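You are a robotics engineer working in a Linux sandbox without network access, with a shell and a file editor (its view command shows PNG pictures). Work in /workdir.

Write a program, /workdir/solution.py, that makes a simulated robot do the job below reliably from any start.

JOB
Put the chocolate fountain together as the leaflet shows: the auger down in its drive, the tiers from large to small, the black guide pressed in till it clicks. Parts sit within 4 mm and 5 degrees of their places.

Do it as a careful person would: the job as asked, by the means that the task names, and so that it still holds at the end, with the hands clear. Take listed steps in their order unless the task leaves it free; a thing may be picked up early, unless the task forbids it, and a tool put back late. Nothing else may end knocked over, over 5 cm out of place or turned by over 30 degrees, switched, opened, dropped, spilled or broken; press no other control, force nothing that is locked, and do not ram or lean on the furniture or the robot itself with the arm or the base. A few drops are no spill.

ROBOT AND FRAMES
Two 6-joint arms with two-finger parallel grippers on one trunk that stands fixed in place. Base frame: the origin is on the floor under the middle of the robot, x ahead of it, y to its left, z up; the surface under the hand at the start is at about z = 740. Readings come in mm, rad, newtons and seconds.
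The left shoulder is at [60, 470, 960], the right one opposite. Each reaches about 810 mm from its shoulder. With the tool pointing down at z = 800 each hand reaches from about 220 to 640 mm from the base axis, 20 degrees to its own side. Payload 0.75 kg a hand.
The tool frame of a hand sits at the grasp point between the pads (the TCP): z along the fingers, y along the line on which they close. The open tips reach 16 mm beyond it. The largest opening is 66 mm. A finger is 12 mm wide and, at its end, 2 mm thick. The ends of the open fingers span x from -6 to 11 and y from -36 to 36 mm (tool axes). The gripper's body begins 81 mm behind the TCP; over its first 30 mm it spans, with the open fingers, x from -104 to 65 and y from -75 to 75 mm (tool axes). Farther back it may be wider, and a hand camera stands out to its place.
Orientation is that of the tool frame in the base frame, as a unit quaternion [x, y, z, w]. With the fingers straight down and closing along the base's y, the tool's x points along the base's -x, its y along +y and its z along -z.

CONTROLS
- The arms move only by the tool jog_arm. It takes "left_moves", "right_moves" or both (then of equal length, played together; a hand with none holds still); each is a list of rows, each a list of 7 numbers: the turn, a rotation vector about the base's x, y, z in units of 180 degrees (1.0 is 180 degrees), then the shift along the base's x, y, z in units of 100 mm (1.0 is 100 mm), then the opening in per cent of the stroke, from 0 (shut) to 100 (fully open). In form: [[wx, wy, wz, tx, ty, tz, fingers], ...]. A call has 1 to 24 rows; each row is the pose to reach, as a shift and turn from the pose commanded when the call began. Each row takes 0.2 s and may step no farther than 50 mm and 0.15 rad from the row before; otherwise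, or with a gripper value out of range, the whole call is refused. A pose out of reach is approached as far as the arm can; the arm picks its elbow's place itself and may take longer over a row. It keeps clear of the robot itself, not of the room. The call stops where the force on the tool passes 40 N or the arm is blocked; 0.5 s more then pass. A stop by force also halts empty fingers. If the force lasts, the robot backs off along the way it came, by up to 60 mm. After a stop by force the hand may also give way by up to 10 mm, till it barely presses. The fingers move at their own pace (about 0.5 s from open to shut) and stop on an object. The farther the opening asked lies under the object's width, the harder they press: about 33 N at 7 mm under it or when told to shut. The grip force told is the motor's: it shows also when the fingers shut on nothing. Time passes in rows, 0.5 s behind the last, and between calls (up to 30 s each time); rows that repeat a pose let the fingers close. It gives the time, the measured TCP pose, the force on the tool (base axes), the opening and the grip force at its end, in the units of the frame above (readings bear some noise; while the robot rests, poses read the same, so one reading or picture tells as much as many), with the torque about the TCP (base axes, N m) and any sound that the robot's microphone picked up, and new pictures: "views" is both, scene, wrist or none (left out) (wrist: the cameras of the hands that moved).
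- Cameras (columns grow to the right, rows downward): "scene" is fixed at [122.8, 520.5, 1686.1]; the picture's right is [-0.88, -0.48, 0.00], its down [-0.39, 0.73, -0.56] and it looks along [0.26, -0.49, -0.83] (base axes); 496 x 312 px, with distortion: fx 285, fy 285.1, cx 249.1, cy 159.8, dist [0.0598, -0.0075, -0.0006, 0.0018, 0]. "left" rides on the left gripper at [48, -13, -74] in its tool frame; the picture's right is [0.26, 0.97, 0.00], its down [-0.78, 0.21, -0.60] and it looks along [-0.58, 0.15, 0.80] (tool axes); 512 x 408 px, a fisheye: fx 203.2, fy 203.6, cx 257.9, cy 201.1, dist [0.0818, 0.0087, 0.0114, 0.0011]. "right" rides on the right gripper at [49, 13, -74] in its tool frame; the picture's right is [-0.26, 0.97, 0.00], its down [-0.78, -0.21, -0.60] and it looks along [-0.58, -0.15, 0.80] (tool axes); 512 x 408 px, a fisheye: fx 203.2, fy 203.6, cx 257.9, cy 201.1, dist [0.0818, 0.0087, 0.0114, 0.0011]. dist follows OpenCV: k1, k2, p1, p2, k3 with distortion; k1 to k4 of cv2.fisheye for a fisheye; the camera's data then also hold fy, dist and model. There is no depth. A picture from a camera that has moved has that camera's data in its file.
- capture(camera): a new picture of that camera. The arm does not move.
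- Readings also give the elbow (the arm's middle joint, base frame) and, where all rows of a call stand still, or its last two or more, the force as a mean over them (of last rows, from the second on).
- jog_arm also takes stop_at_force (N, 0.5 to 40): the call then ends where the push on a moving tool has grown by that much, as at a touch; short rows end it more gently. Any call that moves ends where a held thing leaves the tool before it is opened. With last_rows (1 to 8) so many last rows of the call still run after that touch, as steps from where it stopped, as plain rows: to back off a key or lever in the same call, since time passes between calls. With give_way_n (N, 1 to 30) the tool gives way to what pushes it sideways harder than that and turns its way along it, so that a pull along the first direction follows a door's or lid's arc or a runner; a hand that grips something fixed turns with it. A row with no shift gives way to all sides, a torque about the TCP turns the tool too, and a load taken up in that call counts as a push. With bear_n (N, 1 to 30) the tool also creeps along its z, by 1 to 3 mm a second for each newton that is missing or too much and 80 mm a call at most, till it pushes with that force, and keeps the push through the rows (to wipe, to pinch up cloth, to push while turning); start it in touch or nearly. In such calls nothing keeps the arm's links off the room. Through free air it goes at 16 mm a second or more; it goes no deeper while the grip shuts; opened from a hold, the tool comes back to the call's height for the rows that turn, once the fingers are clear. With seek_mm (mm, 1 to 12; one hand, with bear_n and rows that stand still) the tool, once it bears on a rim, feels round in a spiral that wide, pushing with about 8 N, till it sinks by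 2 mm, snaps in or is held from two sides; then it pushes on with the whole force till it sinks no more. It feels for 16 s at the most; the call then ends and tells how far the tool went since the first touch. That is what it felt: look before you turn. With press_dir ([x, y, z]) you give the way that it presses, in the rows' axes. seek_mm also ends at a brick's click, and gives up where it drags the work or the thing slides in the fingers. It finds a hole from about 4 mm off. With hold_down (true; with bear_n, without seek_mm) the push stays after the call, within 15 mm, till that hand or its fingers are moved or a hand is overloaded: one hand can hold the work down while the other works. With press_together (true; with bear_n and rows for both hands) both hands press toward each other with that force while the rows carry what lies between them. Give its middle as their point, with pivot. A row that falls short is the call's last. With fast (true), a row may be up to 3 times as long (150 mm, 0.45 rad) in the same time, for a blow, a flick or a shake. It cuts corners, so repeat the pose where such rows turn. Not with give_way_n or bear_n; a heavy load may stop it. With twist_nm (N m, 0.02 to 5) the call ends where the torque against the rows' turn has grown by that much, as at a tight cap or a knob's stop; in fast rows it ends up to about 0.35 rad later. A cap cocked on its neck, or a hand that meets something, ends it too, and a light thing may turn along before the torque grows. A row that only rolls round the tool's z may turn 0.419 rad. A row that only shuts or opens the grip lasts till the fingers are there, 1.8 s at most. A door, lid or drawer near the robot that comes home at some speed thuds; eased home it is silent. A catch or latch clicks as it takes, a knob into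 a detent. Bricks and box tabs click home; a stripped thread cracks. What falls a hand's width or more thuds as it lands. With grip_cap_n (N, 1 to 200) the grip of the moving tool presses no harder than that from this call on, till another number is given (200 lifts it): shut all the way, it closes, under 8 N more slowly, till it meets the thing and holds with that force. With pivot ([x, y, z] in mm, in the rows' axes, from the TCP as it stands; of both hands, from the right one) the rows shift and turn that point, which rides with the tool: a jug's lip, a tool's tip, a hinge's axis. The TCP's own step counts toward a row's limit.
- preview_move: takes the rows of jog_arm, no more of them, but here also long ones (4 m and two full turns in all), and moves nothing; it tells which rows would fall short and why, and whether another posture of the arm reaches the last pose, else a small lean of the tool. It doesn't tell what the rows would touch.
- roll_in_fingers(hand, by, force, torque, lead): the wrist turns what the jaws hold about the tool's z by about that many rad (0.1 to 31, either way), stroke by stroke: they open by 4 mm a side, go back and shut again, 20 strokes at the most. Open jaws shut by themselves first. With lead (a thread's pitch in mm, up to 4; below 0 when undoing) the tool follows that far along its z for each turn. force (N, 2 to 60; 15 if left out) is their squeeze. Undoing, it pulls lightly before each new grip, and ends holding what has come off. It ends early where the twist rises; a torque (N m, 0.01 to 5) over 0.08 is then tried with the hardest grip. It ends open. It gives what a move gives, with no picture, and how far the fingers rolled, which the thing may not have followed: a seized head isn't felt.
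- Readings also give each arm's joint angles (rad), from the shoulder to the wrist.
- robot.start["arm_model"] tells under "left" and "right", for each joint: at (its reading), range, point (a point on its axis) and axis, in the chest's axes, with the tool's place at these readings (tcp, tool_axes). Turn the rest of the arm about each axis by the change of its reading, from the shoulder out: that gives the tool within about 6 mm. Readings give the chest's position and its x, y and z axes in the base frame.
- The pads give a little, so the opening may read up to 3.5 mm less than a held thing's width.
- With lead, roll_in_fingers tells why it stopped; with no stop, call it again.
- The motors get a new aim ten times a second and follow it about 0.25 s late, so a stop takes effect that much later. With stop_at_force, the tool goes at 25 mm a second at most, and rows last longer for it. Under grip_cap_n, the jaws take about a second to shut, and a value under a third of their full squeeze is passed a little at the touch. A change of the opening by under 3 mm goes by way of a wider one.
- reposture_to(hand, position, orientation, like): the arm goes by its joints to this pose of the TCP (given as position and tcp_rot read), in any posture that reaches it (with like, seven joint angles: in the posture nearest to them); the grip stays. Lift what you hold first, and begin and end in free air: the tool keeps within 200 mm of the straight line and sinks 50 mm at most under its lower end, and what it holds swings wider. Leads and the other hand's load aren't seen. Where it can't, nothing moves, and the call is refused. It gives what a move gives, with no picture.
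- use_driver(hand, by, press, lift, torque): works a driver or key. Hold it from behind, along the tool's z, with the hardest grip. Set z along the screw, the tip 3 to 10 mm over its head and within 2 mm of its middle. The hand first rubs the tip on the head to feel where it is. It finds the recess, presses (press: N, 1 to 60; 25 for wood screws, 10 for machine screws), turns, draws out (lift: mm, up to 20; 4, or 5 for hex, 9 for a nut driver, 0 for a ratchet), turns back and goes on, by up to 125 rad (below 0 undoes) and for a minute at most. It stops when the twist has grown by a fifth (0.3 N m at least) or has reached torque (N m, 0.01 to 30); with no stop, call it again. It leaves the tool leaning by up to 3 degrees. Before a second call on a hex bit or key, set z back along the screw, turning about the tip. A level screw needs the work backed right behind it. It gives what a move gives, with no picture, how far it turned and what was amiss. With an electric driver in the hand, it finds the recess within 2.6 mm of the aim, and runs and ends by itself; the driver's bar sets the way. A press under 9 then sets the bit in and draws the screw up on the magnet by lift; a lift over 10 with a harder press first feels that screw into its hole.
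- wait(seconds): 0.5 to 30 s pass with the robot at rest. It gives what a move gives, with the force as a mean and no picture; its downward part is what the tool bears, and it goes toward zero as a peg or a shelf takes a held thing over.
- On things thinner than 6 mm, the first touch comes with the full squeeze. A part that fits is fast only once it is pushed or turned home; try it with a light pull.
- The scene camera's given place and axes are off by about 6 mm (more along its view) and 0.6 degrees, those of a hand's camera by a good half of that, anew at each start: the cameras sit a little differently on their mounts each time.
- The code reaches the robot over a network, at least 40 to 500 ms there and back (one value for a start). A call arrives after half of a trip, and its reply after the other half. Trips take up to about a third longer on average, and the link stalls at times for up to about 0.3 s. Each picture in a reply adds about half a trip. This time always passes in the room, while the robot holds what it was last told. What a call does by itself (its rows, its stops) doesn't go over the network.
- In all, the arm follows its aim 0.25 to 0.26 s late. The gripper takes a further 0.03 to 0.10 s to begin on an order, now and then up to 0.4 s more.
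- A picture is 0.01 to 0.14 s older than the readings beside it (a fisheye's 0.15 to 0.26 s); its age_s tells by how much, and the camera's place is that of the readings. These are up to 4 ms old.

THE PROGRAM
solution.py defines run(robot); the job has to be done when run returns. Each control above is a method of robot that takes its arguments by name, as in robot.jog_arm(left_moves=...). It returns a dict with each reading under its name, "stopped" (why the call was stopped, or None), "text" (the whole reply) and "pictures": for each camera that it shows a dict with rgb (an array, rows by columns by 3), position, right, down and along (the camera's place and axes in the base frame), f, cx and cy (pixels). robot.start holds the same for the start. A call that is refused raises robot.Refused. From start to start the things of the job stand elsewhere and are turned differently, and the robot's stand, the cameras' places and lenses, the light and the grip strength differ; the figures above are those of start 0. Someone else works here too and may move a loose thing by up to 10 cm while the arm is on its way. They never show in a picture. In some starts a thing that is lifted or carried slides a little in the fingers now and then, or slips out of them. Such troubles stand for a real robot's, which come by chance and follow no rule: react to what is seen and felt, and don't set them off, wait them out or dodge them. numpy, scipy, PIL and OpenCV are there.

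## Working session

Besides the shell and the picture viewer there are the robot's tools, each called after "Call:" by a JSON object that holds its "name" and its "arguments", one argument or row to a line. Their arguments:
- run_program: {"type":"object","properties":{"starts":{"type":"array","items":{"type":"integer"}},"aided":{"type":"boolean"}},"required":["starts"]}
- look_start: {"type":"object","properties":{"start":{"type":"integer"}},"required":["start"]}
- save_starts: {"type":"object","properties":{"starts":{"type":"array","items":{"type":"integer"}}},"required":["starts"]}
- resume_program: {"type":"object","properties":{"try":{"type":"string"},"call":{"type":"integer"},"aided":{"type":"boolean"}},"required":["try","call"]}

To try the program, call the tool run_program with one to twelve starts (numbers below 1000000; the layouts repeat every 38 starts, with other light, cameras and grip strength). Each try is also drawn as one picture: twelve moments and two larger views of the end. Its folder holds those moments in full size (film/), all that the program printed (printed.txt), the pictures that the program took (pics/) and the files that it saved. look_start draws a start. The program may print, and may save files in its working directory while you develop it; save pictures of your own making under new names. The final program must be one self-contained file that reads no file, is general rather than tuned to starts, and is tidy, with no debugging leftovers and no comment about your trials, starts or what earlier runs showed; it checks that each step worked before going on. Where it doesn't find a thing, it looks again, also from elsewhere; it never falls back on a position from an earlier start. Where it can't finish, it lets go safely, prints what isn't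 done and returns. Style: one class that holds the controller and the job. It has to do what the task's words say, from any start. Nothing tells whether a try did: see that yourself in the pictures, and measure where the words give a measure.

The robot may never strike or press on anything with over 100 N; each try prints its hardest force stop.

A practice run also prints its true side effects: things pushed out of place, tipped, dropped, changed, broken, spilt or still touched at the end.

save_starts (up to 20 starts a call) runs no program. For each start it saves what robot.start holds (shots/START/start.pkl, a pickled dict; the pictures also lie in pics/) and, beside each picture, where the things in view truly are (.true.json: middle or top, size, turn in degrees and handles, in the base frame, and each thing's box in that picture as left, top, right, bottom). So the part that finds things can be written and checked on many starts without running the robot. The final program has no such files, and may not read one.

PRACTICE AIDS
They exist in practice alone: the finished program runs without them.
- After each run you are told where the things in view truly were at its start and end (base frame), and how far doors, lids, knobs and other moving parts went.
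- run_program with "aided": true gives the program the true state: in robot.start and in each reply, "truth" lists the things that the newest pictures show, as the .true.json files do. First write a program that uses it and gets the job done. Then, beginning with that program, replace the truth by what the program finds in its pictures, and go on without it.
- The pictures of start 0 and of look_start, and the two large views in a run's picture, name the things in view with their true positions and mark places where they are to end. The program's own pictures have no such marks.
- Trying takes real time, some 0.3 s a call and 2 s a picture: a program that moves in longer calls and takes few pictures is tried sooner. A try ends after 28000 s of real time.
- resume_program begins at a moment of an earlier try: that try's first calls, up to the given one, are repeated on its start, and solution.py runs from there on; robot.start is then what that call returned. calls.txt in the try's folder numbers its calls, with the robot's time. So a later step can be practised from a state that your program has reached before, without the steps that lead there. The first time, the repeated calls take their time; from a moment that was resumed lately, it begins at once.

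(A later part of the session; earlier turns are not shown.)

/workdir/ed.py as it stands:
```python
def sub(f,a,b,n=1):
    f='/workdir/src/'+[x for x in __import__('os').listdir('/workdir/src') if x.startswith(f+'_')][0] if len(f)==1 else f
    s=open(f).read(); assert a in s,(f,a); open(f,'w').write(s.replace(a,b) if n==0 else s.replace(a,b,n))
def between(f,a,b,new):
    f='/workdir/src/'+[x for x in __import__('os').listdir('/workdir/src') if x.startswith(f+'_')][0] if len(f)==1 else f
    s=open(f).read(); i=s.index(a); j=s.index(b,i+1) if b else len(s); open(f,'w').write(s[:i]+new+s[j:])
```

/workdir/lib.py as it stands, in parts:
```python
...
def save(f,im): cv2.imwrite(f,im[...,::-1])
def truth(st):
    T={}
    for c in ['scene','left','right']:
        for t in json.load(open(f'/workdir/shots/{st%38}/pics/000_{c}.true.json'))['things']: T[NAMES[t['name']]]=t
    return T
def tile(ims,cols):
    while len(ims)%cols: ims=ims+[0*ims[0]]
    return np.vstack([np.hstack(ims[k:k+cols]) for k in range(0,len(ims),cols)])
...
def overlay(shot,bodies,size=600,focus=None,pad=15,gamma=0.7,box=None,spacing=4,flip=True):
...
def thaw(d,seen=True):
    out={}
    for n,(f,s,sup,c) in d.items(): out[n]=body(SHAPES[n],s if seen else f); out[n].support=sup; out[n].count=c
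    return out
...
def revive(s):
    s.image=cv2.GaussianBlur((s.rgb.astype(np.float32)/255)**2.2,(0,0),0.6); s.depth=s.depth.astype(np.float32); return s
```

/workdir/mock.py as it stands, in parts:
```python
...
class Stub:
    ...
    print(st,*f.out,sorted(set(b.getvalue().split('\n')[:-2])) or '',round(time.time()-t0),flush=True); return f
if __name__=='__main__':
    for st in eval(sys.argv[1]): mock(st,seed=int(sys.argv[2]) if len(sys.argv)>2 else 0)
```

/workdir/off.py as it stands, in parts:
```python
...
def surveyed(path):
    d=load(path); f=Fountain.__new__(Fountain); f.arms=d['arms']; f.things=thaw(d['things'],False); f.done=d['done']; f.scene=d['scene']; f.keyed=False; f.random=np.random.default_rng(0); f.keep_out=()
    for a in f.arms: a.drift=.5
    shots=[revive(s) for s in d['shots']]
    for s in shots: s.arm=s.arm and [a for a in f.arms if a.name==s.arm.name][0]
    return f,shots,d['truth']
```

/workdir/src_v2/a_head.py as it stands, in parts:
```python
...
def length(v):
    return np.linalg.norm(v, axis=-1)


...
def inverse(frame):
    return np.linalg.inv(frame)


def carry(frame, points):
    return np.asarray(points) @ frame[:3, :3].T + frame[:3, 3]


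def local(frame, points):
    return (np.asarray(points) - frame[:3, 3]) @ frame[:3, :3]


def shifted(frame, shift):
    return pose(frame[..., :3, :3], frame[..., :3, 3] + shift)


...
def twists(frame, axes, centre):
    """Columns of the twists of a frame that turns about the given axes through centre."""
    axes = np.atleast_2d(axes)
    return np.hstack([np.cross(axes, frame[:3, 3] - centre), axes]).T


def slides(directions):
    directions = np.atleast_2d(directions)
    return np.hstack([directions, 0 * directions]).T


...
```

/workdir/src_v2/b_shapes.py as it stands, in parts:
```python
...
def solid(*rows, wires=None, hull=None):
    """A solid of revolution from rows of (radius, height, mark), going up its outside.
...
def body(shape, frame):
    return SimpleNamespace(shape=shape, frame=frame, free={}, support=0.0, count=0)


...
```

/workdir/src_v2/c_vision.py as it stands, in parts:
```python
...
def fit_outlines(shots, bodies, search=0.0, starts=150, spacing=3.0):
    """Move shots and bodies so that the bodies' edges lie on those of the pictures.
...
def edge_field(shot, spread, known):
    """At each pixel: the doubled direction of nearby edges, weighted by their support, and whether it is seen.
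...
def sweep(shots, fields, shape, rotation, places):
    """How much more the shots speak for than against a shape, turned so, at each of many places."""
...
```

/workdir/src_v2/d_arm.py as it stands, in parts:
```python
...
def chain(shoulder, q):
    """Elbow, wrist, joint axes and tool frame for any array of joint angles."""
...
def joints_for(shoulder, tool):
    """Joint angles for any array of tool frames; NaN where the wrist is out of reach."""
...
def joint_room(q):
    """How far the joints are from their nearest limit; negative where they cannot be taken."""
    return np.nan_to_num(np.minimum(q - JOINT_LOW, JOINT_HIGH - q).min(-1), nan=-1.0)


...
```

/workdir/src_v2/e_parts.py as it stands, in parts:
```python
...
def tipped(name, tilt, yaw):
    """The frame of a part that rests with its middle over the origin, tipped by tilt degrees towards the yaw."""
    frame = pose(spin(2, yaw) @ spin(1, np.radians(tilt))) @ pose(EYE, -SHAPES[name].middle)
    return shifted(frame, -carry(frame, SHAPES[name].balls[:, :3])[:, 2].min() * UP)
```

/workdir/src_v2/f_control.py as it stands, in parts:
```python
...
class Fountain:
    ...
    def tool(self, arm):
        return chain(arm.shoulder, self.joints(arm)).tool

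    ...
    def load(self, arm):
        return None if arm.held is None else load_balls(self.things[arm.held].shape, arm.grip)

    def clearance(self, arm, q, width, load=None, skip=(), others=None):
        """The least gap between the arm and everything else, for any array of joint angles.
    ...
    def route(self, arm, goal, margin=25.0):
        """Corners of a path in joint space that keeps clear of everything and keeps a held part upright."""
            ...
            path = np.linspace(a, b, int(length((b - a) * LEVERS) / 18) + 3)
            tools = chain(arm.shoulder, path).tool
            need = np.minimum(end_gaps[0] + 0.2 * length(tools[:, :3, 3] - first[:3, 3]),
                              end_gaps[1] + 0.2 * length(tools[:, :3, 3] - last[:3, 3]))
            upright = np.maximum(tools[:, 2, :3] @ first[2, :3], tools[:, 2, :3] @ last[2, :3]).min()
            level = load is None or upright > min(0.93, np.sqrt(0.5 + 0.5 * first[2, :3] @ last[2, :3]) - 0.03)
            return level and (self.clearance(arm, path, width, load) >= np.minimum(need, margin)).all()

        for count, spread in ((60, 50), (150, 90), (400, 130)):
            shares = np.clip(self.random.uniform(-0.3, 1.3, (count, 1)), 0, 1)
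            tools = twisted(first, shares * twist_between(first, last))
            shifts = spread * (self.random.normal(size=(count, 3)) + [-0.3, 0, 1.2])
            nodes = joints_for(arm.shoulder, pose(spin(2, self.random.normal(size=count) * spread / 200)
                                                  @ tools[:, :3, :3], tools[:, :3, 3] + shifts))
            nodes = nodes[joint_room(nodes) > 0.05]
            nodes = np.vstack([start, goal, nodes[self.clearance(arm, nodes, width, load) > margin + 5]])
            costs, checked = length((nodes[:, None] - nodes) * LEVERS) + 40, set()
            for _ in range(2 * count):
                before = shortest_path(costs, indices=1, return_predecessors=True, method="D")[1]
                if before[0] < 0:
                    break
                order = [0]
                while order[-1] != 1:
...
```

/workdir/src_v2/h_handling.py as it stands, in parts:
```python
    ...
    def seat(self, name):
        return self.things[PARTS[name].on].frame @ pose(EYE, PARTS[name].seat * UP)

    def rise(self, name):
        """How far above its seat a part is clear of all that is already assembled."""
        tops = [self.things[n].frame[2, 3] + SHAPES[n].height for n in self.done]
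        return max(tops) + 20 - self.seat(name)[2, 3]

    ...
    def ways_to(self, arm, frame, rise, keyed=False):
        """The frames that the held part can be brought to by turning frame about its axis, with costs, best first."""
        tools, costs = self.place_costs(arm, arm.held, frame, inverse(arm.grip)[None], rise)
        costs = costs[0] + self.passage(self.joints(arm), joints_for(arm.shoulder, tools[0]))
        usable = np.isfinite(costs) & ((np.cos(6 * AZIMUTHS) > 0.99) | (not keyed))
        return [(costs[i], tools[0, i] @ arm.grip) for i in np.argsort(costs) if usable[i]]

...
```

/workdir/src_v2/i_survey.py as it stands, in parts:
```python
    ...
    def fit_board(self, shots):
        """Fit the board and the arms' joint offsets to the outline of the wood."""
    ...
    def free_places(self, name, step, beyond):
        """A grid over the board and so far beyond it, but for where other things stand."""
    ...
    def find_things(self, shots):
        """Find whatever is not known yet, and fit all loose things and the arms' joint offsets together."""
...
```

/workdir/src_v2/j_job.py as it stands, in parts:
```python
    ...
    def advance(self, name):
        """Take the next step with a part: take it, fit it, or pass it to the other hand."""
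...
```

View /workdir/runs/030_start62/film.png

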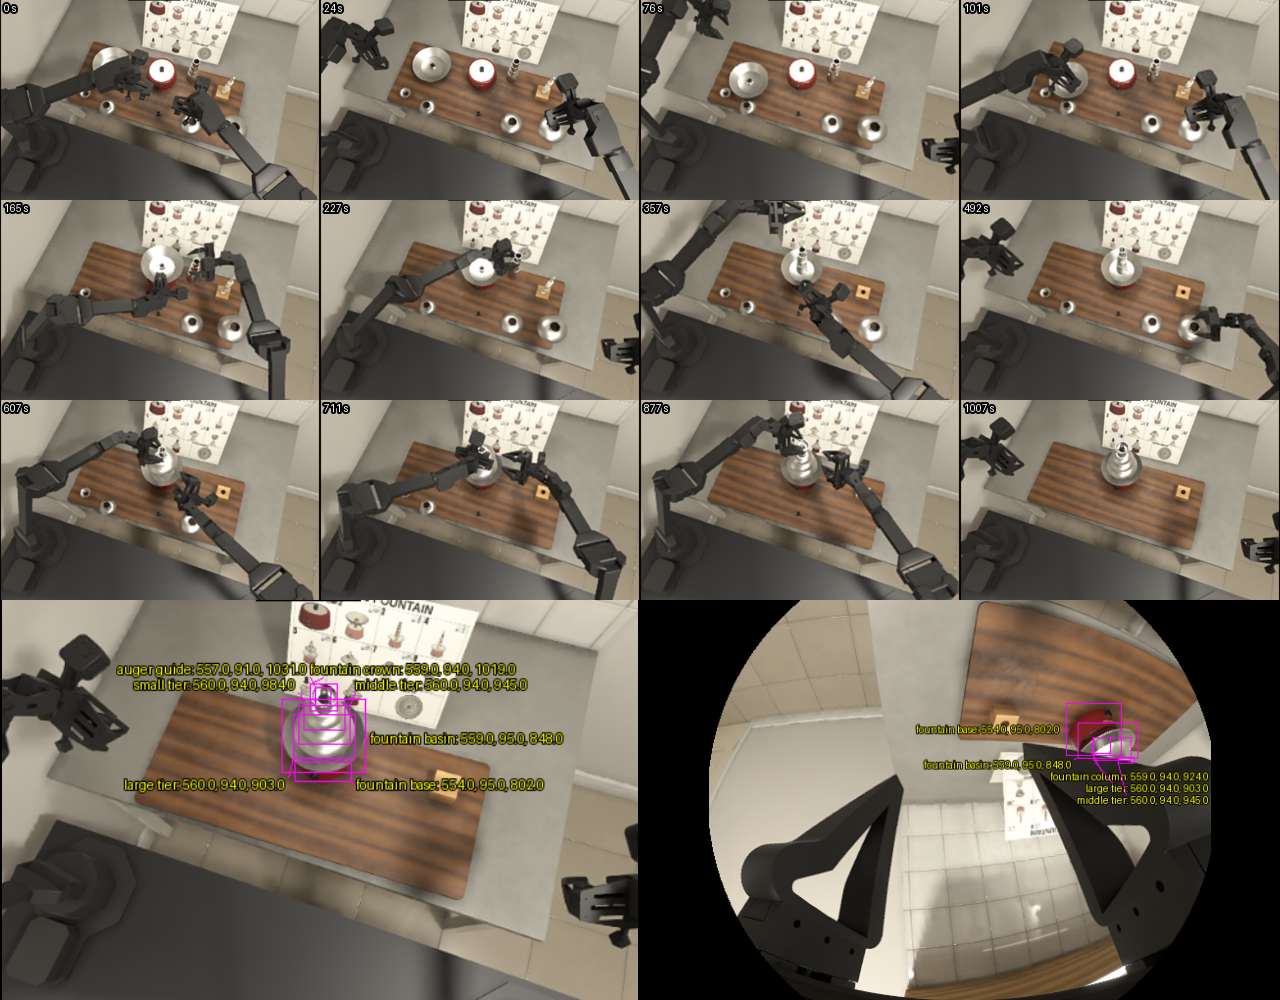

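```bash
cd /workdir && cat > e9.py <<'E'
from off import *
from mock import *
np.set_printoptions(precision=2)
S=load('shots/24/start.pkl'); print([(j['range']) for j in S['arm_model']['left']['joints']] if 'joints' in S['arm_model']['left'] else S['arm_model']['left'].keys())
d=load('runs/030_start62/state_basin.pkl'); L=load('runs/030_start62/look026.pkl')
class M(Mock):
    def drive(s,arm,path,learn=True,force=None):
        super().drive(arm,np.array(path)-arm.offset,learn,force)
f=M(Stub(S)); f.__dict__.update(d['rest']); f.things=thaw(d['things'],False); f.out=[]; f.cur='column'
f.advance('column'); f.arms=L['arms']; f.things=thaw(L['things'],False); a=f.arms[0]
ways=f.ways_to(a,f.seat('column'),f.rise('column')); print([c for c,_ in ways[:4]])
for c,fr in ways[:2]:
    q=joints_for(a.shoulder,shifted(fr,f.rise('column')*UP)@inverse(a.grip)); R=f.route(a,q)
    for r in R: print(r,chain(a.shoulder,r).tool[:3,3],f.clearance(a,r,a.width,f.load(a)))
    print()
E
python e9.py
```

```text
dict_keys(['at', 'range', 'point', 'axis', 'slides', 'tcp', 'tool_axes'])
[np.float64(0.7461230145960319), np.float64(0.7674606121185631), np.float64(0.7695978029916796), np.float64(0.8020301659864939)]
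[-0.65  0.97  0.76 -0.94  0.54  1.11] [597.18 -40.09 942.77] 30.3782958984375
[-0.8   1.06  0.63 -0.34  0.36  0.39] [575.3  -97.74 930.08] 33.352430136552236
[-0.63  0.88  0.6  -0.73  0.74  0.84] [ 593.32  -27.61 1041.73] 35.95039367675781
[-0.47  0.75  0.84 -1.02  0.95  1.25] [ 589.72   46.91 1043.57] 34.5906982421875
[-0.36  0.63  1.11 -1.14  1.12  1.56] [ 556.59  107.   1027.61] 34.0

[-0.65  0.97  0.76 -0.94  0.54  1.11] [597.18 -40.09 942.77] 30.3782958984375
[-0.88  0.69  0.91 -0.42  0.48  0.48] [ 482.88 -103.02 1060.01] 69.30078125
[-0.45  0.7   0.88 -1.08  1.21  1.4 ] [ 538.95   58.98 1061.82] 56.331787109375
[-0.35  0.73  0.94 -1.12  1.28  1.55] [ 556.73  107.07 1027.61] 34.0
```

```bash
cd /workdir && python - <<'E'
from ed import *
sub('f','for count, spread in ((60, 50), (150, 90), (400, 130)):','for count, spread, room in ((90, 60, 0.25), (200, 90, 0.15), (400, 130, 0.05)):')
sub('f','nodes = nodes[joint_room(nodes) > 0.05]','nodes = nodes[joint_room(nodes) > room]')
E
cat > e9.py <<'E'
from off import *
ims=[]
for st in (7,34):
    f,shots,T=surveyed(f'runs/029_start{st}/survey1.pkl')
    d=load(f'runs/029_start{st}/look024.pkl')
    for s in [shots[2]]+[shots[4]]+d['shots'][:1]:
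        ims.append(overlay(revive(s),[],520,gamma=.9) if s.fisheye else overlay(revive(s),[],520,box=(300,100,110),gamma=.9))
    print(st,{n:(t['centre'],t['yaw'],t.get('size'),t.get('tilt')) for n,t in truth(st).items() if n in('leaflet','column','auger','board','base','holder','large')})
save('v/a.png',tile(ims,3))
print(load('fallen.pkl'))
E
python e9.py; grep -h SURVEY runs/030*/log.txt | cut -c1-220
```

```text
7 {'base': ([541.0, 44.0, 802.0], -91.0, [158.0, 168.0, 97.0], 0), 'column': ([720.0, -135.0, 818.0], -114.0, [50.0, 50.0, 185.0], 50), 'auger': ([532.0, -271.0, 861.0], -91.0, [22.0, 22.0, 207.0], 0), 'large': ([385.0, -349.0, 775.0], -88.0, [142.0, 142.0, 41.0], 0), 'holder': ([532.0, -271.0, 776.0], -91.0, [60.0, 60.0, 45.0], 0), 'board': ([461.0, 45.0, 747.0], -91.0, [840.0, 360.0, 14.0], 0)}
34 {'base': ([556.0, 33.0, 802.0], -89.0, [158.0, 168.0, 97.0], 0), 'column': ([777.0, -201.0, 765.0], 81.0, [50.0, 50.0, 185.0], 90), 'auger': ([556.0, -282.0, 861.0], -89.0, [22.0, 22.0, 207.0], 0), 'large': ([375.0, -376.0, 775.0], -106.0, [142.0, 142.0, 41.0], 0), 'board': ([476.0, 32.0, 747.0], -89.0, [840.0, 360.0, 14.0], 0), 'holder': ([556.0, -282.0, 776.0], -89.0, [60.0, 60.0, 45.0], 0)}
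{7: array([[   0.6,    0. ,    0.8,  649.8],
       [  -0. ,    1. ,   -0. , -129.5],
       [  -0.8,    0. ,    0.6,  759.1],
       [   0. ,    0. ,    0. ,    1. ]]), 34: array([[  -0. ,    0.2,    1. ,  682.7],
       [   0. ,    1. ,   -0.2, -191. ],
       [  -1. ,   -0. ,   -0. ,  763.8],
       [   0. ,    0. ,    0. ,    1. ]])}
SURVEY 1 keyed True yaw 0.3 missing [] boar 5:0.89 base 5:0.68 basi 6:0.83 larg 4:0.63 hold 4:0.77 auge 4:0.59 colu 5:0.79 midd 5:0.60 smal 5:0.66 crow 5:0.74 guid 4:0.75
SURVEY 1 keyed True yaw 0.0 missing [] boar 4:0.88 base 3:0.71 basi 5:0.84 larg 3:0.62 hold 2:0.84 auge 2:0.65 colu 3:0.77 midd 4:0.63 smal 4:0.68 crow 4:0.83 guid 4:0.78
SURVEY 2 keyed True yaw 0.0 missing [] boar 3:0.89 base 3:0.74 basi 4:0.84 larg 2:0.63 hold 2:0.84 auge 2:0.65 colu 3:0.75 midd 3:0.63 smal 3:0.68 crow 3:0.83 guid 3:0.78
SURVEY 1 keyed True yaw 0.3 missing [] boar 4:0.89 base 4:0.68 basi 5:0.82 larg 2:0.66 hold 3:0.77 auge 3:0.61 colu 3:0.79 midd 4:0.63 smal 4:0.64 crow 4:0.76 guid 3:0.76
SURVEY 1 keyed True yaw -0.1 missing [] boar 3:0.86 base 3:0.65 basi 5:0.82 larg 2:0.70 hold 2:0.79 auge 2:0.67 colu 3:0.76 midd 3:0.66 smal 4:0.67 crow 4:0.73 guid 3:0.67
SURVEY 1 keyed True yaw 0.5 missing [] boar 5:0.87 base 7:0.75 basi 7:0.84 larg 6:0.65 hold 7:0.85 auge 7:0.65 colu 7:0.77 midd 5:0.63 smal 3:0.69 crow 5:0.82 guid 6:0.77
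SURVEY 1 keyed True yaw 0.8 missing [] boar 2:0.83 base 1:0.74 basi 2:0.81 larg 2:0.64 hold 2:0.76 auge 2:0.63 colu 1:0.75 midd 2:0.66 smal 2:0.62 crow 1:0.76 guid 5:0.73
SURVEY 2 keyed True yaw 0.8 missing [] boar 4:0.84 base 1:0.44 basi 2:0.77 auge 2:0.62 colu 2:0.79 larg 3:0.66 hold 3:0.77 midd 3:0.66 smal 1:0.64 crow 2:0.76 guid 4:0.72
SURVEY 1 keyed True yaw 0.7 missing [] boar 3:0.83 base 4:0.72 basi 5:0.80 larg 4:0.67 hold 5:0.78 auge 5:0.66 colu 5:0.78 midd 2:0.67 smal 2:0.70 crow 4:0.73 guid 3:0.76
SURVEY 2 keyed True yaw 0.7 missing [] boar 3:0.83 base 4:0.70 basi 4:0.79 larg 4:0.67 hold 5:0.76 auge 5:0.64 colu 4:0.78 midd 2:0.66 smal 2:0.71 crow 3:0.75 guid 4:0.76
SURVEY 1 keyed True yaw 0.9 missing [] boar 4:0.87 base 4:0.69 basi 3:0.80 larg 6:0.69 hold 7:0.81 auge 6:0.66 colu 4:0.79 midd 4:0.65 smal 3:0.65 crow 0:0.71 guid 2:0.75
SURVEY 2 keyed True yaw 0.9 missing [] boar 3:0.89 base 3:0.47 basi 3:0.75 larg 4:0.70 auge 3:0.75 colu 5:0.70 hold 5:0.79 midd 3:0.67 smal 2:0.67 crow 0:0.71 guid 2:0.73
SURVEY 1 keyed True yaw 0.0 missing [] boar 3:0.90 base 3:0.76 basi 5:0.81 larg 2:0.73 hold 2:0.77 auge 2:0.66 colu 1:0.81 midd 2:0.73 smal 3:0.71 crow 3:0.80 guid 6:0.76
SURVEY 1 keyed True yaw -1.0 missing [] boar 7:0.88 base 8:0.72 basi 10:0.80 larg 5:0.72 hold 7:0.81 auge 7:0.69 colu 8:0.84 midd 5:0.67 smal 8:0.69 crow 10:0.81 guid 3:0.76
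SURVEY 1 keyed True yaw 0.8 missing [] boar 3:0.77 base 5:0.72 basi 6:0.77 larg 6:0.59 hold 7:0.78 auge 7:0.64 colu 6:0.72 midd 3:0.58 smal 2:0.61 crow 4:0.68 guid 5:0.68
SURVEY 1 keyed True yaw 1.7 missing [] boar 7:0.89 base 9:0.74 basi 12:0.83 larg 9:0.74 hold 10:0.76 auge 10:0.63 colu 9:0.82 midd 5:0.65 smal 7:0.71 crow 10:0.77 guid 9:0.77
SURVEY 2 keyed True yaw 1.7 missing [] boar 8:0.90 base 10:0.80 basi 11:0.85 larg 10:0.74 hold 11:0.75 auge 11:0.63 colu 11:0.81 midd 7:0.66 smal 8:0.70 crow 11:0.79 guid 10:0.78
```

View /workdir/v/a.png

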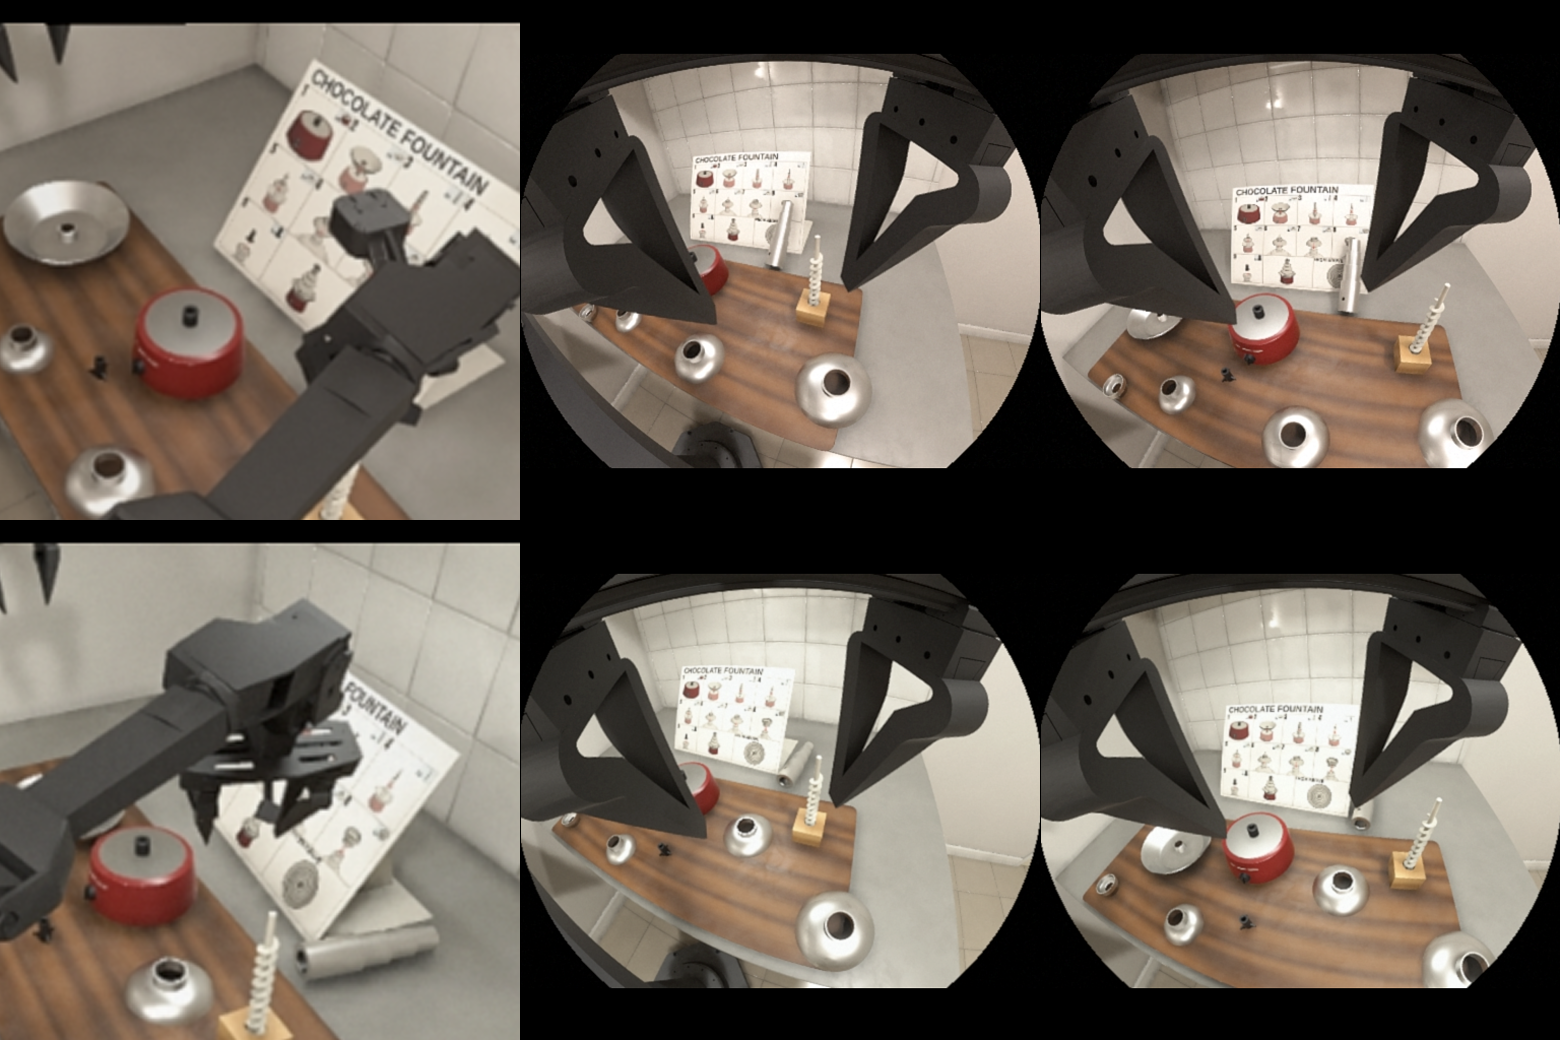

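```bash
cd /workdir && ls runs/029_start*/survey*.pkl runs/027_start33/survey*.pkl | tr '\n' ' '; cat > e7.py <<'E'
from off import *
import sys
def cands(f,name,shots,tilts,spread=2.5,K=16):
    shape=SHAPES[name]; known=[t for n,t in f.things.items() if n!=name]
    fields=[edge_field(s,spread,known) for s in shots]; P=f.free_places(name,10,160); B=f.things['board']; P=P[local(B.frame,P)[:,0]>-185]
    P=P-np.outer(np.clip(B.shape.gap(local(B.frame,P))+7*(B.shape.gap(local(B.frame,P))>0),0,14),UP); out=[]
    for t in tilts:
        for yaw in np.linspace(0,2*np.pi,24 if t>30 else 8,endpoint=False):
            F=tipped(name,t,yaw); s=sweep(shots,fields,shape,F[:3,:3],P+F[:3,3]); out.append((s.max(),t,np.degrees(yaw),shifted(F,P[s.argmax()])))
    out=sorted(out,key=lambda o:-o[0])[:K]; res=[]
    for s in shots: s.free={}
    for s,t,y,F in out:
        b=body(shape,F); b.free={name:np.c_[slides(6*EYE),0.12*twists(F,F[:3,:2].T,carry(F,shape.middle))]}
        fit_outlines(shots,[b],10); res.append(((b.support-.4)*b.count,b.support,b.count,s,t,y,b.frame))
    return sorted(res,key=lambda o:-o[0])
if __name__=='__main__':
  for run in sys.argv[1].split(','):
    name,tilts=sys.argv[2],eval(sys.argv[3])
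    for k in (1,2):
        f,shots,T=surveyed(f'runs/{run}/survey{k}.pkl'); f.things={n:t for n,t in f.things.items() if n in f.done+['board']}; f.fit_board(shots); f.find_things(shots); t0=time.time()
        c=cands(f,name,[s for s in shots if s.arm],tilts); print(run,k,name in f.things and f.things[name].support,round(time.time()-t0),truth(int(run.split('start')[1]))[name]['centre'])
        for sc,sup,n,s,t,y,F in c[:6]: print('   %.0f %.2f/%d coarse %.0f'%(sc,sup,n,s),t,round(y),carry(F,SHAPES[name].middle),'tilt %.0f to %.0f'%(np.degrees(np.arccos(F[2,2])),np.degrees(np.arctan2(F[1,2],F[0,2]))),flush=True)
E
export OMP_NUM_THREADS=1 OPENBLAS_NUM_THREADS=1; (python e7.py 029_start7,029_start45 column "(35,52,70,90)" > v/o1.txt 2>&1 &  python e7.py 029_start34,029_start72 column "(35,52,70,90)" > v/o2.txt 2>&1; wait); cat v/o1.txt v/o2.txt
```

```text
runs/027_start33/survey1.pkl runs/027_start33/survey10.pkl runs/027_start33/survey11.pkl runs/027_start33/survey12.pkl runs/027_start33/survey13.pkl runs/027_start33/survey14.pkl runs/027_start33/survey15.pkl runs/027_start33/survey2.pkl runs/027_start33/survey3.pkl runs/027_start33/survey4.pkl runs/027_start33/survey5.pkl runs/027_start33/survey6.pkl runs/027_start33/survey7.pkl runs/027_start33/survey8.pkl runs/027_start33/survey9.pkl runs/029_start127/survey1.pkl runs/029_start13/survey1.pkl runs/029_start13/survey2.pkl runs/029_start34/survey1.pkl runs/029_start34/survey2.pkl runs/029_start34/survey3.pkl runs/029_start45/survey1.pkl runs/029_start45/survey2.pkl runs/029_start45/survey3.pkl runs/029_start51/survey1.pkl runs/029_start7/survey1.pkl runs/029_start7/survey2.pkl runs/029_start7/survey3.pkl runs/029_start72/survey1.pkl runs/029_start72/survey2.pkl runs/029_start72/survey3.pkl runs/029_start89/survey1.pkl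 029_start7 1 False 89 [720.0, -135.0, 818.0]
   7 0.51/62 coarse 4 35 225 [310.4 623.7 829. ] tilt 38 to -127
   4 0.50/42 coarse 4 52 210 [289.4 629.8 817.5] tilt 52 to -150
   3 0.47/51 coarse 3 35 300 [296.2 620.3 828.1] tilt 39 to -66
   3 0.48/38 coarse 0 52 225 [285.5 625.2 819.3] tilt 53 to -142
   2 0.43/87 coarse 1 35 255 [319.3 618.2 832.1] tilt 39 to -111
   2 0.44/39 coarse 2 35 315 [287.1 612.5 832.2] tilt 37 to -55
029_start7 2 False 90 [720.0, -135.0, 818.0]
   23 0.50/231 coarse 3 35 90 [301.  367.  848.3] tilt 32 to 96
   14 0.46/226 coarse 1 35 105 [301.5 378.2 844.5] tilt 40 to 95
   8 0.44/194 coarse 1 35 255 [301.3 396.2 844.6] tilt 30 to -93
   6 0.41/471 coarse 2 90 90 [659.5 175.7 766.2] tilt 90 to 94
   5 0.43/194 coarse 4 35 270 [301.4 396.  845.8] tilt 30 to -93
   3 0.41/202 coarse -2 70 105 [284.3 392.  803.9] tilt 68 to 106
029_start45 1 False 78 [720.0, -135.0, 818.0]
   4 0.52/30 coarse 1 35 300 [284.1 616.7 829.6] tilt 34 to -60
   3 0.45/51 coarse 4 35 225 [299.7 626.7 828.1] tilt 38 to -132
   3 0.44/72 coarse 1 35 240 [310.7 626.7 831.5] tilt 31 to -116
   -0 0.00/0 coarse 1 35 75 [ 284.1 -531.9  829.3] tilt 35 to 83
   -0 0.00/0 coarse 0 35 60 [ 275.6 -502.4  830. ] tilt 34 to 65
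   -0 0.30/5 coarse 0 70 105 [ 289.8 -523.3  795.7] tilt 72 to 110
029_start45 2 False 84 [720.0, -135.0, 818.0]
   19 0.49/217 coarse 3 35 105 [301.  376.4 843.1] tilt 37 to 97
   18 0.48/222 coarse 5 35 90 [300.7 374.4 848.4] tilt 37 to 95
   16 0.48/204 coarse 3 52 90 [300.6 383.4 827.2] tilt 49 to 95
   15 0.48/192 coarse 8 35 270 [300.7 399.5 847.5] tilt 34 to -94
   14 0.47/192 coarse 5 35 255 [300.7 399.5 847.3] tilt 34 to -94
   7 0.41/481 coarse 0 90 90 [659.4 183.6 765.4] tilt 89 to 95
029_start34 1 False 72 [777.0, -201.0, 765.0]
   51 0.55/346 coarse 8 90 345 [ 771.6 -207.   765.2] tilt 91 to -9
   3 0.57/17 coarse 1 35 315 [297.2 608.  831.9] tilt 36 to -46
   1 0.50/11 coarse 1 52 105 [ 297.7 -555.3  819.1] tilt 56 to 101
   1 0.48/10 coarse 0 90 60 [297.1 606.3 765.2] tilt 90 to 57
   0 0.46/4 coarse 1 70 240 [290.3 606.7 795.6] tilt 72 to -125
   0 0.40/20 coarse 0 90 240 [289.8 597.  764.8] tilt 88 to -129
029_start34 2 False 91 [777.0, -201.0, 765.0]
   72 0.63/319 coarse 12 90 345 [ 770.9 -206.9  765.1] tilt 91 to -9
   69 0.62/319 coarse 3 90 0 [ 771.3 -206.7  764.7] tilt 91 to -9
   52 0.53/392 coarse -1 90 75 [764.6 166.3 759.1] tilt 97 to 84
   51 0.53/393 coarse -0 90 90 [763.8 166.3 760. ] tilt 97 to 84
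   45 0.50/468 coarse -3 90 165 [ 772.9 -205.6  761.1] tilt 85 to 166
   5 0.43/170 coarse -0 90 285 [325.8 426.5 783.4] tilt 90 to -69
029_start72 1 False 82 [777.0, -201.0, 765.0]
   35 0.50/369 coarse 0 90 345 [ 773.2 -206.2  764.3] tilt 91 to -9
   34 0.48/446 coarse 0 90 270 [ 674.2 -140.   764.1] tilt 89 to -94
   7 0.50/68 coarse 5 90 0 [324.9 607.1 766.7] tilt 87 to 4
   4 0.62/17 coarse 1 35 300 [324.9 607.8 831.9] tilt 36 to -59
   4 0.52/30 coarse 3 35 315 [335.8 612.  833.1] tilt 39 to -59
   3 0.41/387 coarse 3 35 225 [ 669.7 -224.3  832.5] tilt 35 to -144
029_start72 2 False 85 [777.0, -201.0, 765.0]
   62 0.60/307 coarse 13 90 345 [ 771.  -206.2  764.9] tilt 90 to -10
   62 0.60/307 coarse 6 90 0 [ 770.9 -206.2  765. ] tilt 91 to -9
   31 0.47/437 coarse 1 90 180 [ 775.3 -197.5  765.5] tilt 88 to 175
   29 0.46/450 coarse 1 90 270 [ 670.2 -132.7  768.8] tilt 91 to -93
   26 0.46/435 coarse 1 90 165 [ 773.9 -205.8  759.4] tilt 84 to 168
   18 0.44/480 coarse -1 52 225 [741.1 -85.6 811.8] tilt 44 to -136
```

```bash
cd /workdir && cat > e10.py <<'E'
from off import *
import sys
FT=load('fallen.pkl'); name='column'; shape=SHAPES[name]; ims=[]
for run in ['029_start7','029_start45','029_start34']:
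  for k in (1,2):
    f,shots,T=surveyed(f'runs/{run}/survey{k}.pkl'); f.things={n:t for n,t in f.things.items() if n in f.done+['board']}; f.fit_board(shots); f.find_things(shots)
    shots=[s for s in shots if s.arm]; F=FT[int(run.split('start')[1])%38]
    for s in shots: s.free={}
    b=body(shape,F); b.free={name:np.c_[slides(6*EYE),0.12*twists(F,F[:3,:2].T,carry(F,shape.middle))]}
    fit_outlines(shots,[b],10); known=list(f.things.values())
    print(run,k,'%.2f/%d'%(b.support,b.count),b.frame[:3,3])
    for sp in (1.5,2.5,4):
        fields=[edge_field(s,sp,known) for s in shots]
        print('   ',sp,np.array([sweep([s],[fl],shape,b.frame[:3,:3],b.frame[None,:3,3])[0] for s,fl in zip(shots,fields)]))
    if k==1:
        fields=[edge_field(s,2.5,known) for s in shots]
        for s,fl in list(zip(shots,fields))[1::2]:
            ims.append(overlay(s,[b],260,focus=[0],pad=25)); s2=copy.copy(s); s2.rgb=(255*np.dstack([length(fl[...,:2])]*2+[fl[...,2]*.5])).astype(np.uint8); ims.append(overlay(s2,[b],260,focus=[0],pad=25))
save('v/a.png',tile(ims,6))
E
python e10.py
```

```text
029_start7 1 0.64/426 [ 650.2 -130.4  758.9]
    1.5 [-4.7 -3.1 -7.  -3.3 -0.8  2.6]
    2.5 [-6.7 -2.8 -8.  -4.3 -2.6  2.1]
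    4 [-8.1 -1.6 -9.3 -2.9 -3.   3.8]
029_start7 2 0.66/361 [ 648.  -129.8  760.1]
    1.5 [-6.8 -0.8  0.   0.3  0.1 -0.3]
    2.5 [-8.7 -4.1  0.  -1.8  1.4 -0.3]
    4 [-9.9 -4.9  0.  -1.8  1.2  0.4]
029_start45 1 0.59/444 [ 650.5 -129.6  757.8]
    1.5 [-7.3 -3.5 -6.7 -1.5 -3.2  3.7]
    2.5 [-9.5 -5.1 -8.4 -2.9 -4.6  4.6]
    4 [-10.8  -4.   -9.9  -1.9  -5.4   5.1]
029_start45 2 0.60/361 [ 647.5 -129.5  760.8]
    1.5 [-4.8 -2.1  0.  -0.7  1.3 -0.6]
    2.5 [-6.5 -4.7  0.  -1.8  1.9 -0.1]
    4 [-8.3 -3.9  0.  -1.2  1.8  0.6]
029_start34 1 0.55/346 [ 680.2 -192.1  767. ]
    1.5 [-7.7 15.8 -8.8 10.2 -3.6  4.2]
    2.5 [-7.9 17.2 -9.  11.7 -3.6  3.7]
    4 [-8.4 15.  -9.3  9.6 -3.9  4.4]
029_start34 2 0.63/319 [ 679.7 -191.7  765.9]
    1.5 [-5.6 19.2  0.   9.  -2.1  4.5]
    2.5 [-5.4 21.1  0.  11.1 -1.1  5.7]
    4 [-6.5 18.8  0.   9.5 -1.6  6.9]
```

View /workdir/v/a.png

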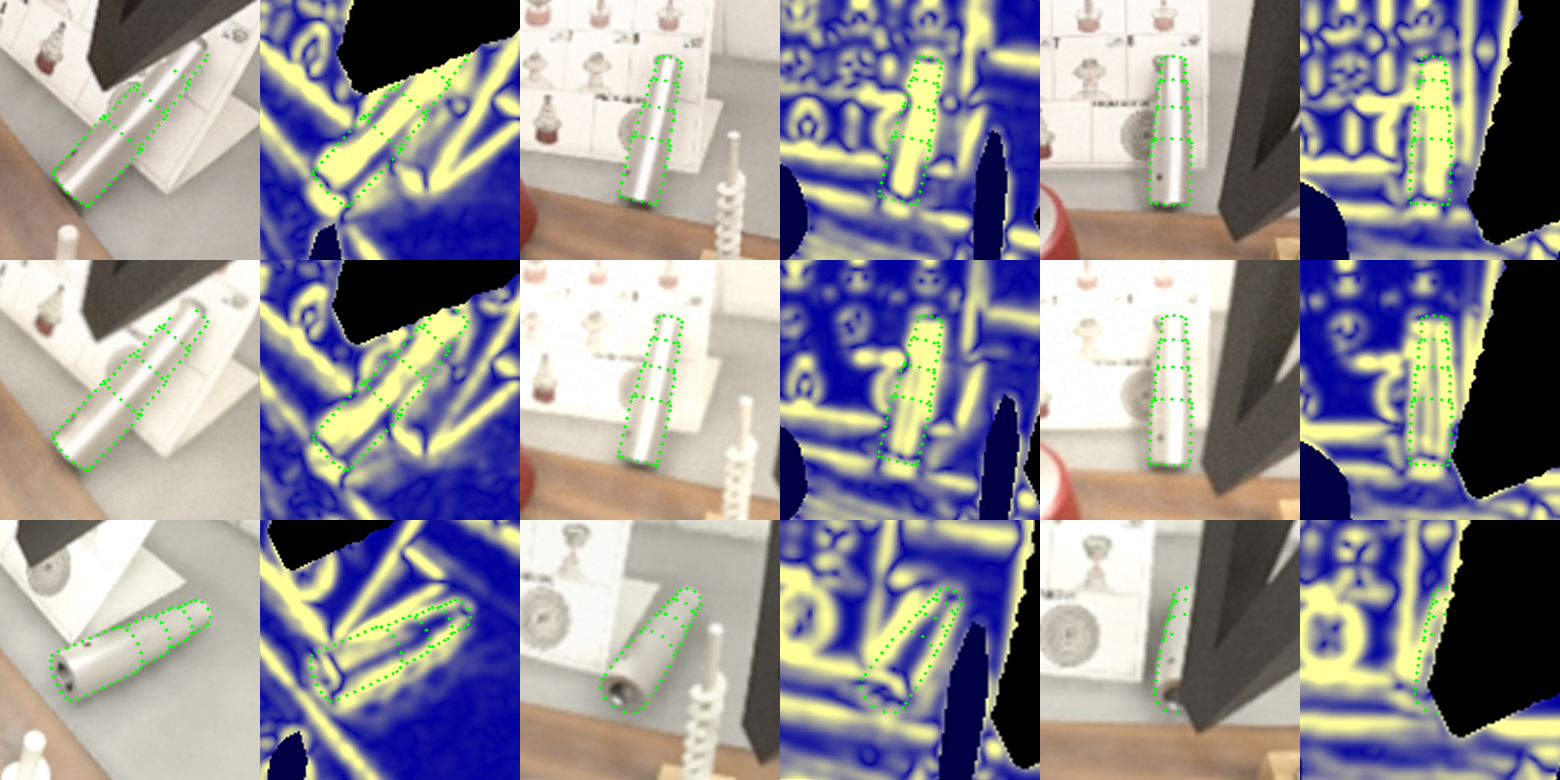

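```bash
cd /workdir && python - <<'E'
from ed import *
sub('/workdir/e7.py',"s=sweep(shots,fields,shape,","s=sweep(shots,fields,SLEEK,")
sub('/workdir/e7.py',"def cands","SLEEK=solid((0,0,-2),(25,0,0),(25,40,0),(16,185,0),(0,185,-1))\ndef cands")
sub('/workdir/e7.py',"slides(6*EYE)","slides(F[:3,:3].T*[[6],[6],[12]])")
sub('/workdir/e7.py',"fit_outlines(shots,[b],10)","fit_outlines(shots,[b],14)")
E
export OMP_NUM_THREADS=1 OPENBLAS_NUM_THREADS=1; (python e7.py 029_start7,029_start45 column "(35,52,70,90)" > v/o1.txt 2>&1 &  python e7.py 029_start34,029_start72 column "(35,52,70,90)" > v/o2.txt 2>&1; wait); cat v/o1.txt v/o2.txt
```

```text
029_start7 1 False 51 [720.0, -135.0, 818.0]
   107 0.65/424 coarse 34 52 345 [ 720.6 -131.6  819. ] tilt 50 to -1
   107 0.65/428 coarse 37 35 345 [ 720.  -131.6  819.6] tilt 49 to -1
   105 0.65/426 coarse 50 52 0 [ 720.7 -131.6  819.1] tilt 50 to -1
   103 0.64/428 coarse 21 35 330 [ 720.3 -131.4  819.2] tilt 49 to -1
   25 0.46/412 coarse 41 52 15 [ 784.7 -155.6  825.7] tilt 49 to 1
   24 0.46/428 coarse 37 35 15 [ 780.9 -159.3  826.5] tilt 33 to -2
029_start7 2 False 49 [720.0, -135.0, 818.0]
   95 0.66/363 coarse 24 52 345 [ 719.  -131.4  819.6] tilt 50 to -1
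   92 0.66/361 coarse 36 52 0 [ 719.1 -131.3  819.4] tilt 50 to -1
   92 0.65/361 coarse 20 70 0 [ 719.7 -131.   818.7] tilt 50 to -1
   92 0.65/363 coarse 26 35 345 [ 718.8 -131.4  819.7] tilt 50 to -1
   35 0.50/363 coarse 13 35 330 [ 713.7 -117.4  826.7] tilt 52 to -5
   28 0.47/396 coarse 25 35 15 [ 786.7 -156.7  817.5] tilt 24 to -8
029_start45 1 False 45 [720.0, -135.0, 818.0]
   86 0.59/445 coarse 31 52 345 [ 720.9 -131.4  817.8] tilt 49 to -2
   86 0.59/445 coarse 51 52 0 [ 720.9 -131.5  817.9] tilt 49 to -2
   85 0.59/445 coarse 40 52 15 [ 721.1 -131.5  817.7] tilt 49 to -2
   84 0.59/444 coarse 37 35 0 [ 720.4 -131.5  818.4] tilt 49 to -1
   83 0.59/445 coarse 31 35 345 [ 720.2 -131.7  818.7] tilt 49 to -1
   82 0.58/444 coarse 35 35 15 [ 720.4 -131.5  818.3] tilt 49 to -1
029_start45 2 False 39 [720.0, -135.0, 818.0]
   76 0.61/363 coarse 26 52 345 [ 719.  -131.   819.4] tilt 51 to -1
   76 0.61/361 coarse 13 35 330 [ 718.8 -131.2  819.6] tilt 51 to -1
   75 0.61/361 coarse 26 35 345 [ 719.  -131.1  819.7] tilt 51 to -1
   75 0.61/361 coarse 39 52 0 [ 719.2 -131.   819.3] tilt 51 to -1
   74 0.61/361 coarse 30 35 0 [ 718.9 -131.1  819.7] tilt 51 to -1
   74 0.60/361 coarse 19 52 15 [ 719.2 -131.1  819.4] tilt 51 to -1
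029_start34 1 False 49 [777.0, -201.0, 765.0]
   52 0.55/346 coarse 32 90 345 [ 771.6 -207.   765.2] tilt 91 to -9
   51 0.55/346 coarse 20 90 0 [ 771.6 -206.9  765.2] tilt 91 to -9
   36 0.47/485 coarse 33 90 90 [747.7  -1.2 764. ] tilt 91 to 89
   35 0.48/443 coarse 36 90 270 [ 674.3 -128.   762.7] tilt 89 to -93
   14 0.43/452 coarse 23 35 0 [814.1 234.1 833.5] tilt 30 to 3
   13 0.43/402 coarse 19 35 225 [ 690.  -217.4  816.5] tilt 29 to -127
029_start34 2 False 51 [777.0, -201.0, 765.0]
   72 0.63/319 coarse 33 90 345 [ 770.9 -206.9  765.1] tilt 91 to -9
   69 0.62/319 coarse 25 90 0 [ 771.2 -206.8  764.8] tilt 91 to -9
   47 0.50/455 coarse 20 90 255 [764.5 162.3 759.3] tilt 88 to -100
   45 0.50/468 coarse 15 90 165 [ 771.9 -205.6  761.8] tilt 84 to 166
   28 0.46/463 coarse 25 90 90 [748.1  -1.8 763.2] tilt 91 to 89
   26 0.49/284 coarse 16 35 345 [811.4 232.9 822.8] tilt 30 to 1
029_start72 1 False 38 [777.0, -201.0, 765.0]
   35 0.50/369 coarse 27 90 345 [ 773.1 -206.3  764.4] tilt 91 to -9
   35 0.50/369 coarse 24 90 0 [ 773.2 -206.1  764.1] tilt 91 to -9
   32 0.47/465 coarse 42 90 270 [ 672.4 -107.7  766. ] tilt 89 to -94
   20 0.44/517 coarse 15 90 165 [ 774.4 -206.8  761.4] tilt 84 to 168
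   2 0.40/404 coarse 15 35 0 [ 780.4 -138.5  838.3] tilt 35 to -11
   2 0.40/405 coarse 19 35 345 [ 779.9 -138.5  838.7] tilt 35 to -12
029_start72 2 False 47 [777.0, -201.0, 765.0]
   62 0.60/307 coarse 26 90 0 [ 770.9 -206.2  765. ] tilt 91 to -9
   61 0.60/307 coarse 33 90 345 [ 770.9 -206.3  765. ] tilt 91 to -9
   39 0.48/463 coarse 26 90 90 [751.2   2.4 759.7] tilt 94 to 87
   29 0.47/436 coarse 16 90 165 [ 772.8 -205.9  760.4] tilt 84 to 168
   28 0.46/437 coarse 13 90 180 [ 774.9 -197.7  766.4] tilt 88 to 175
   24 0.48/301 coarse 14 35 0 [810.6 234.4 820.9] tilt 30 to 3
```

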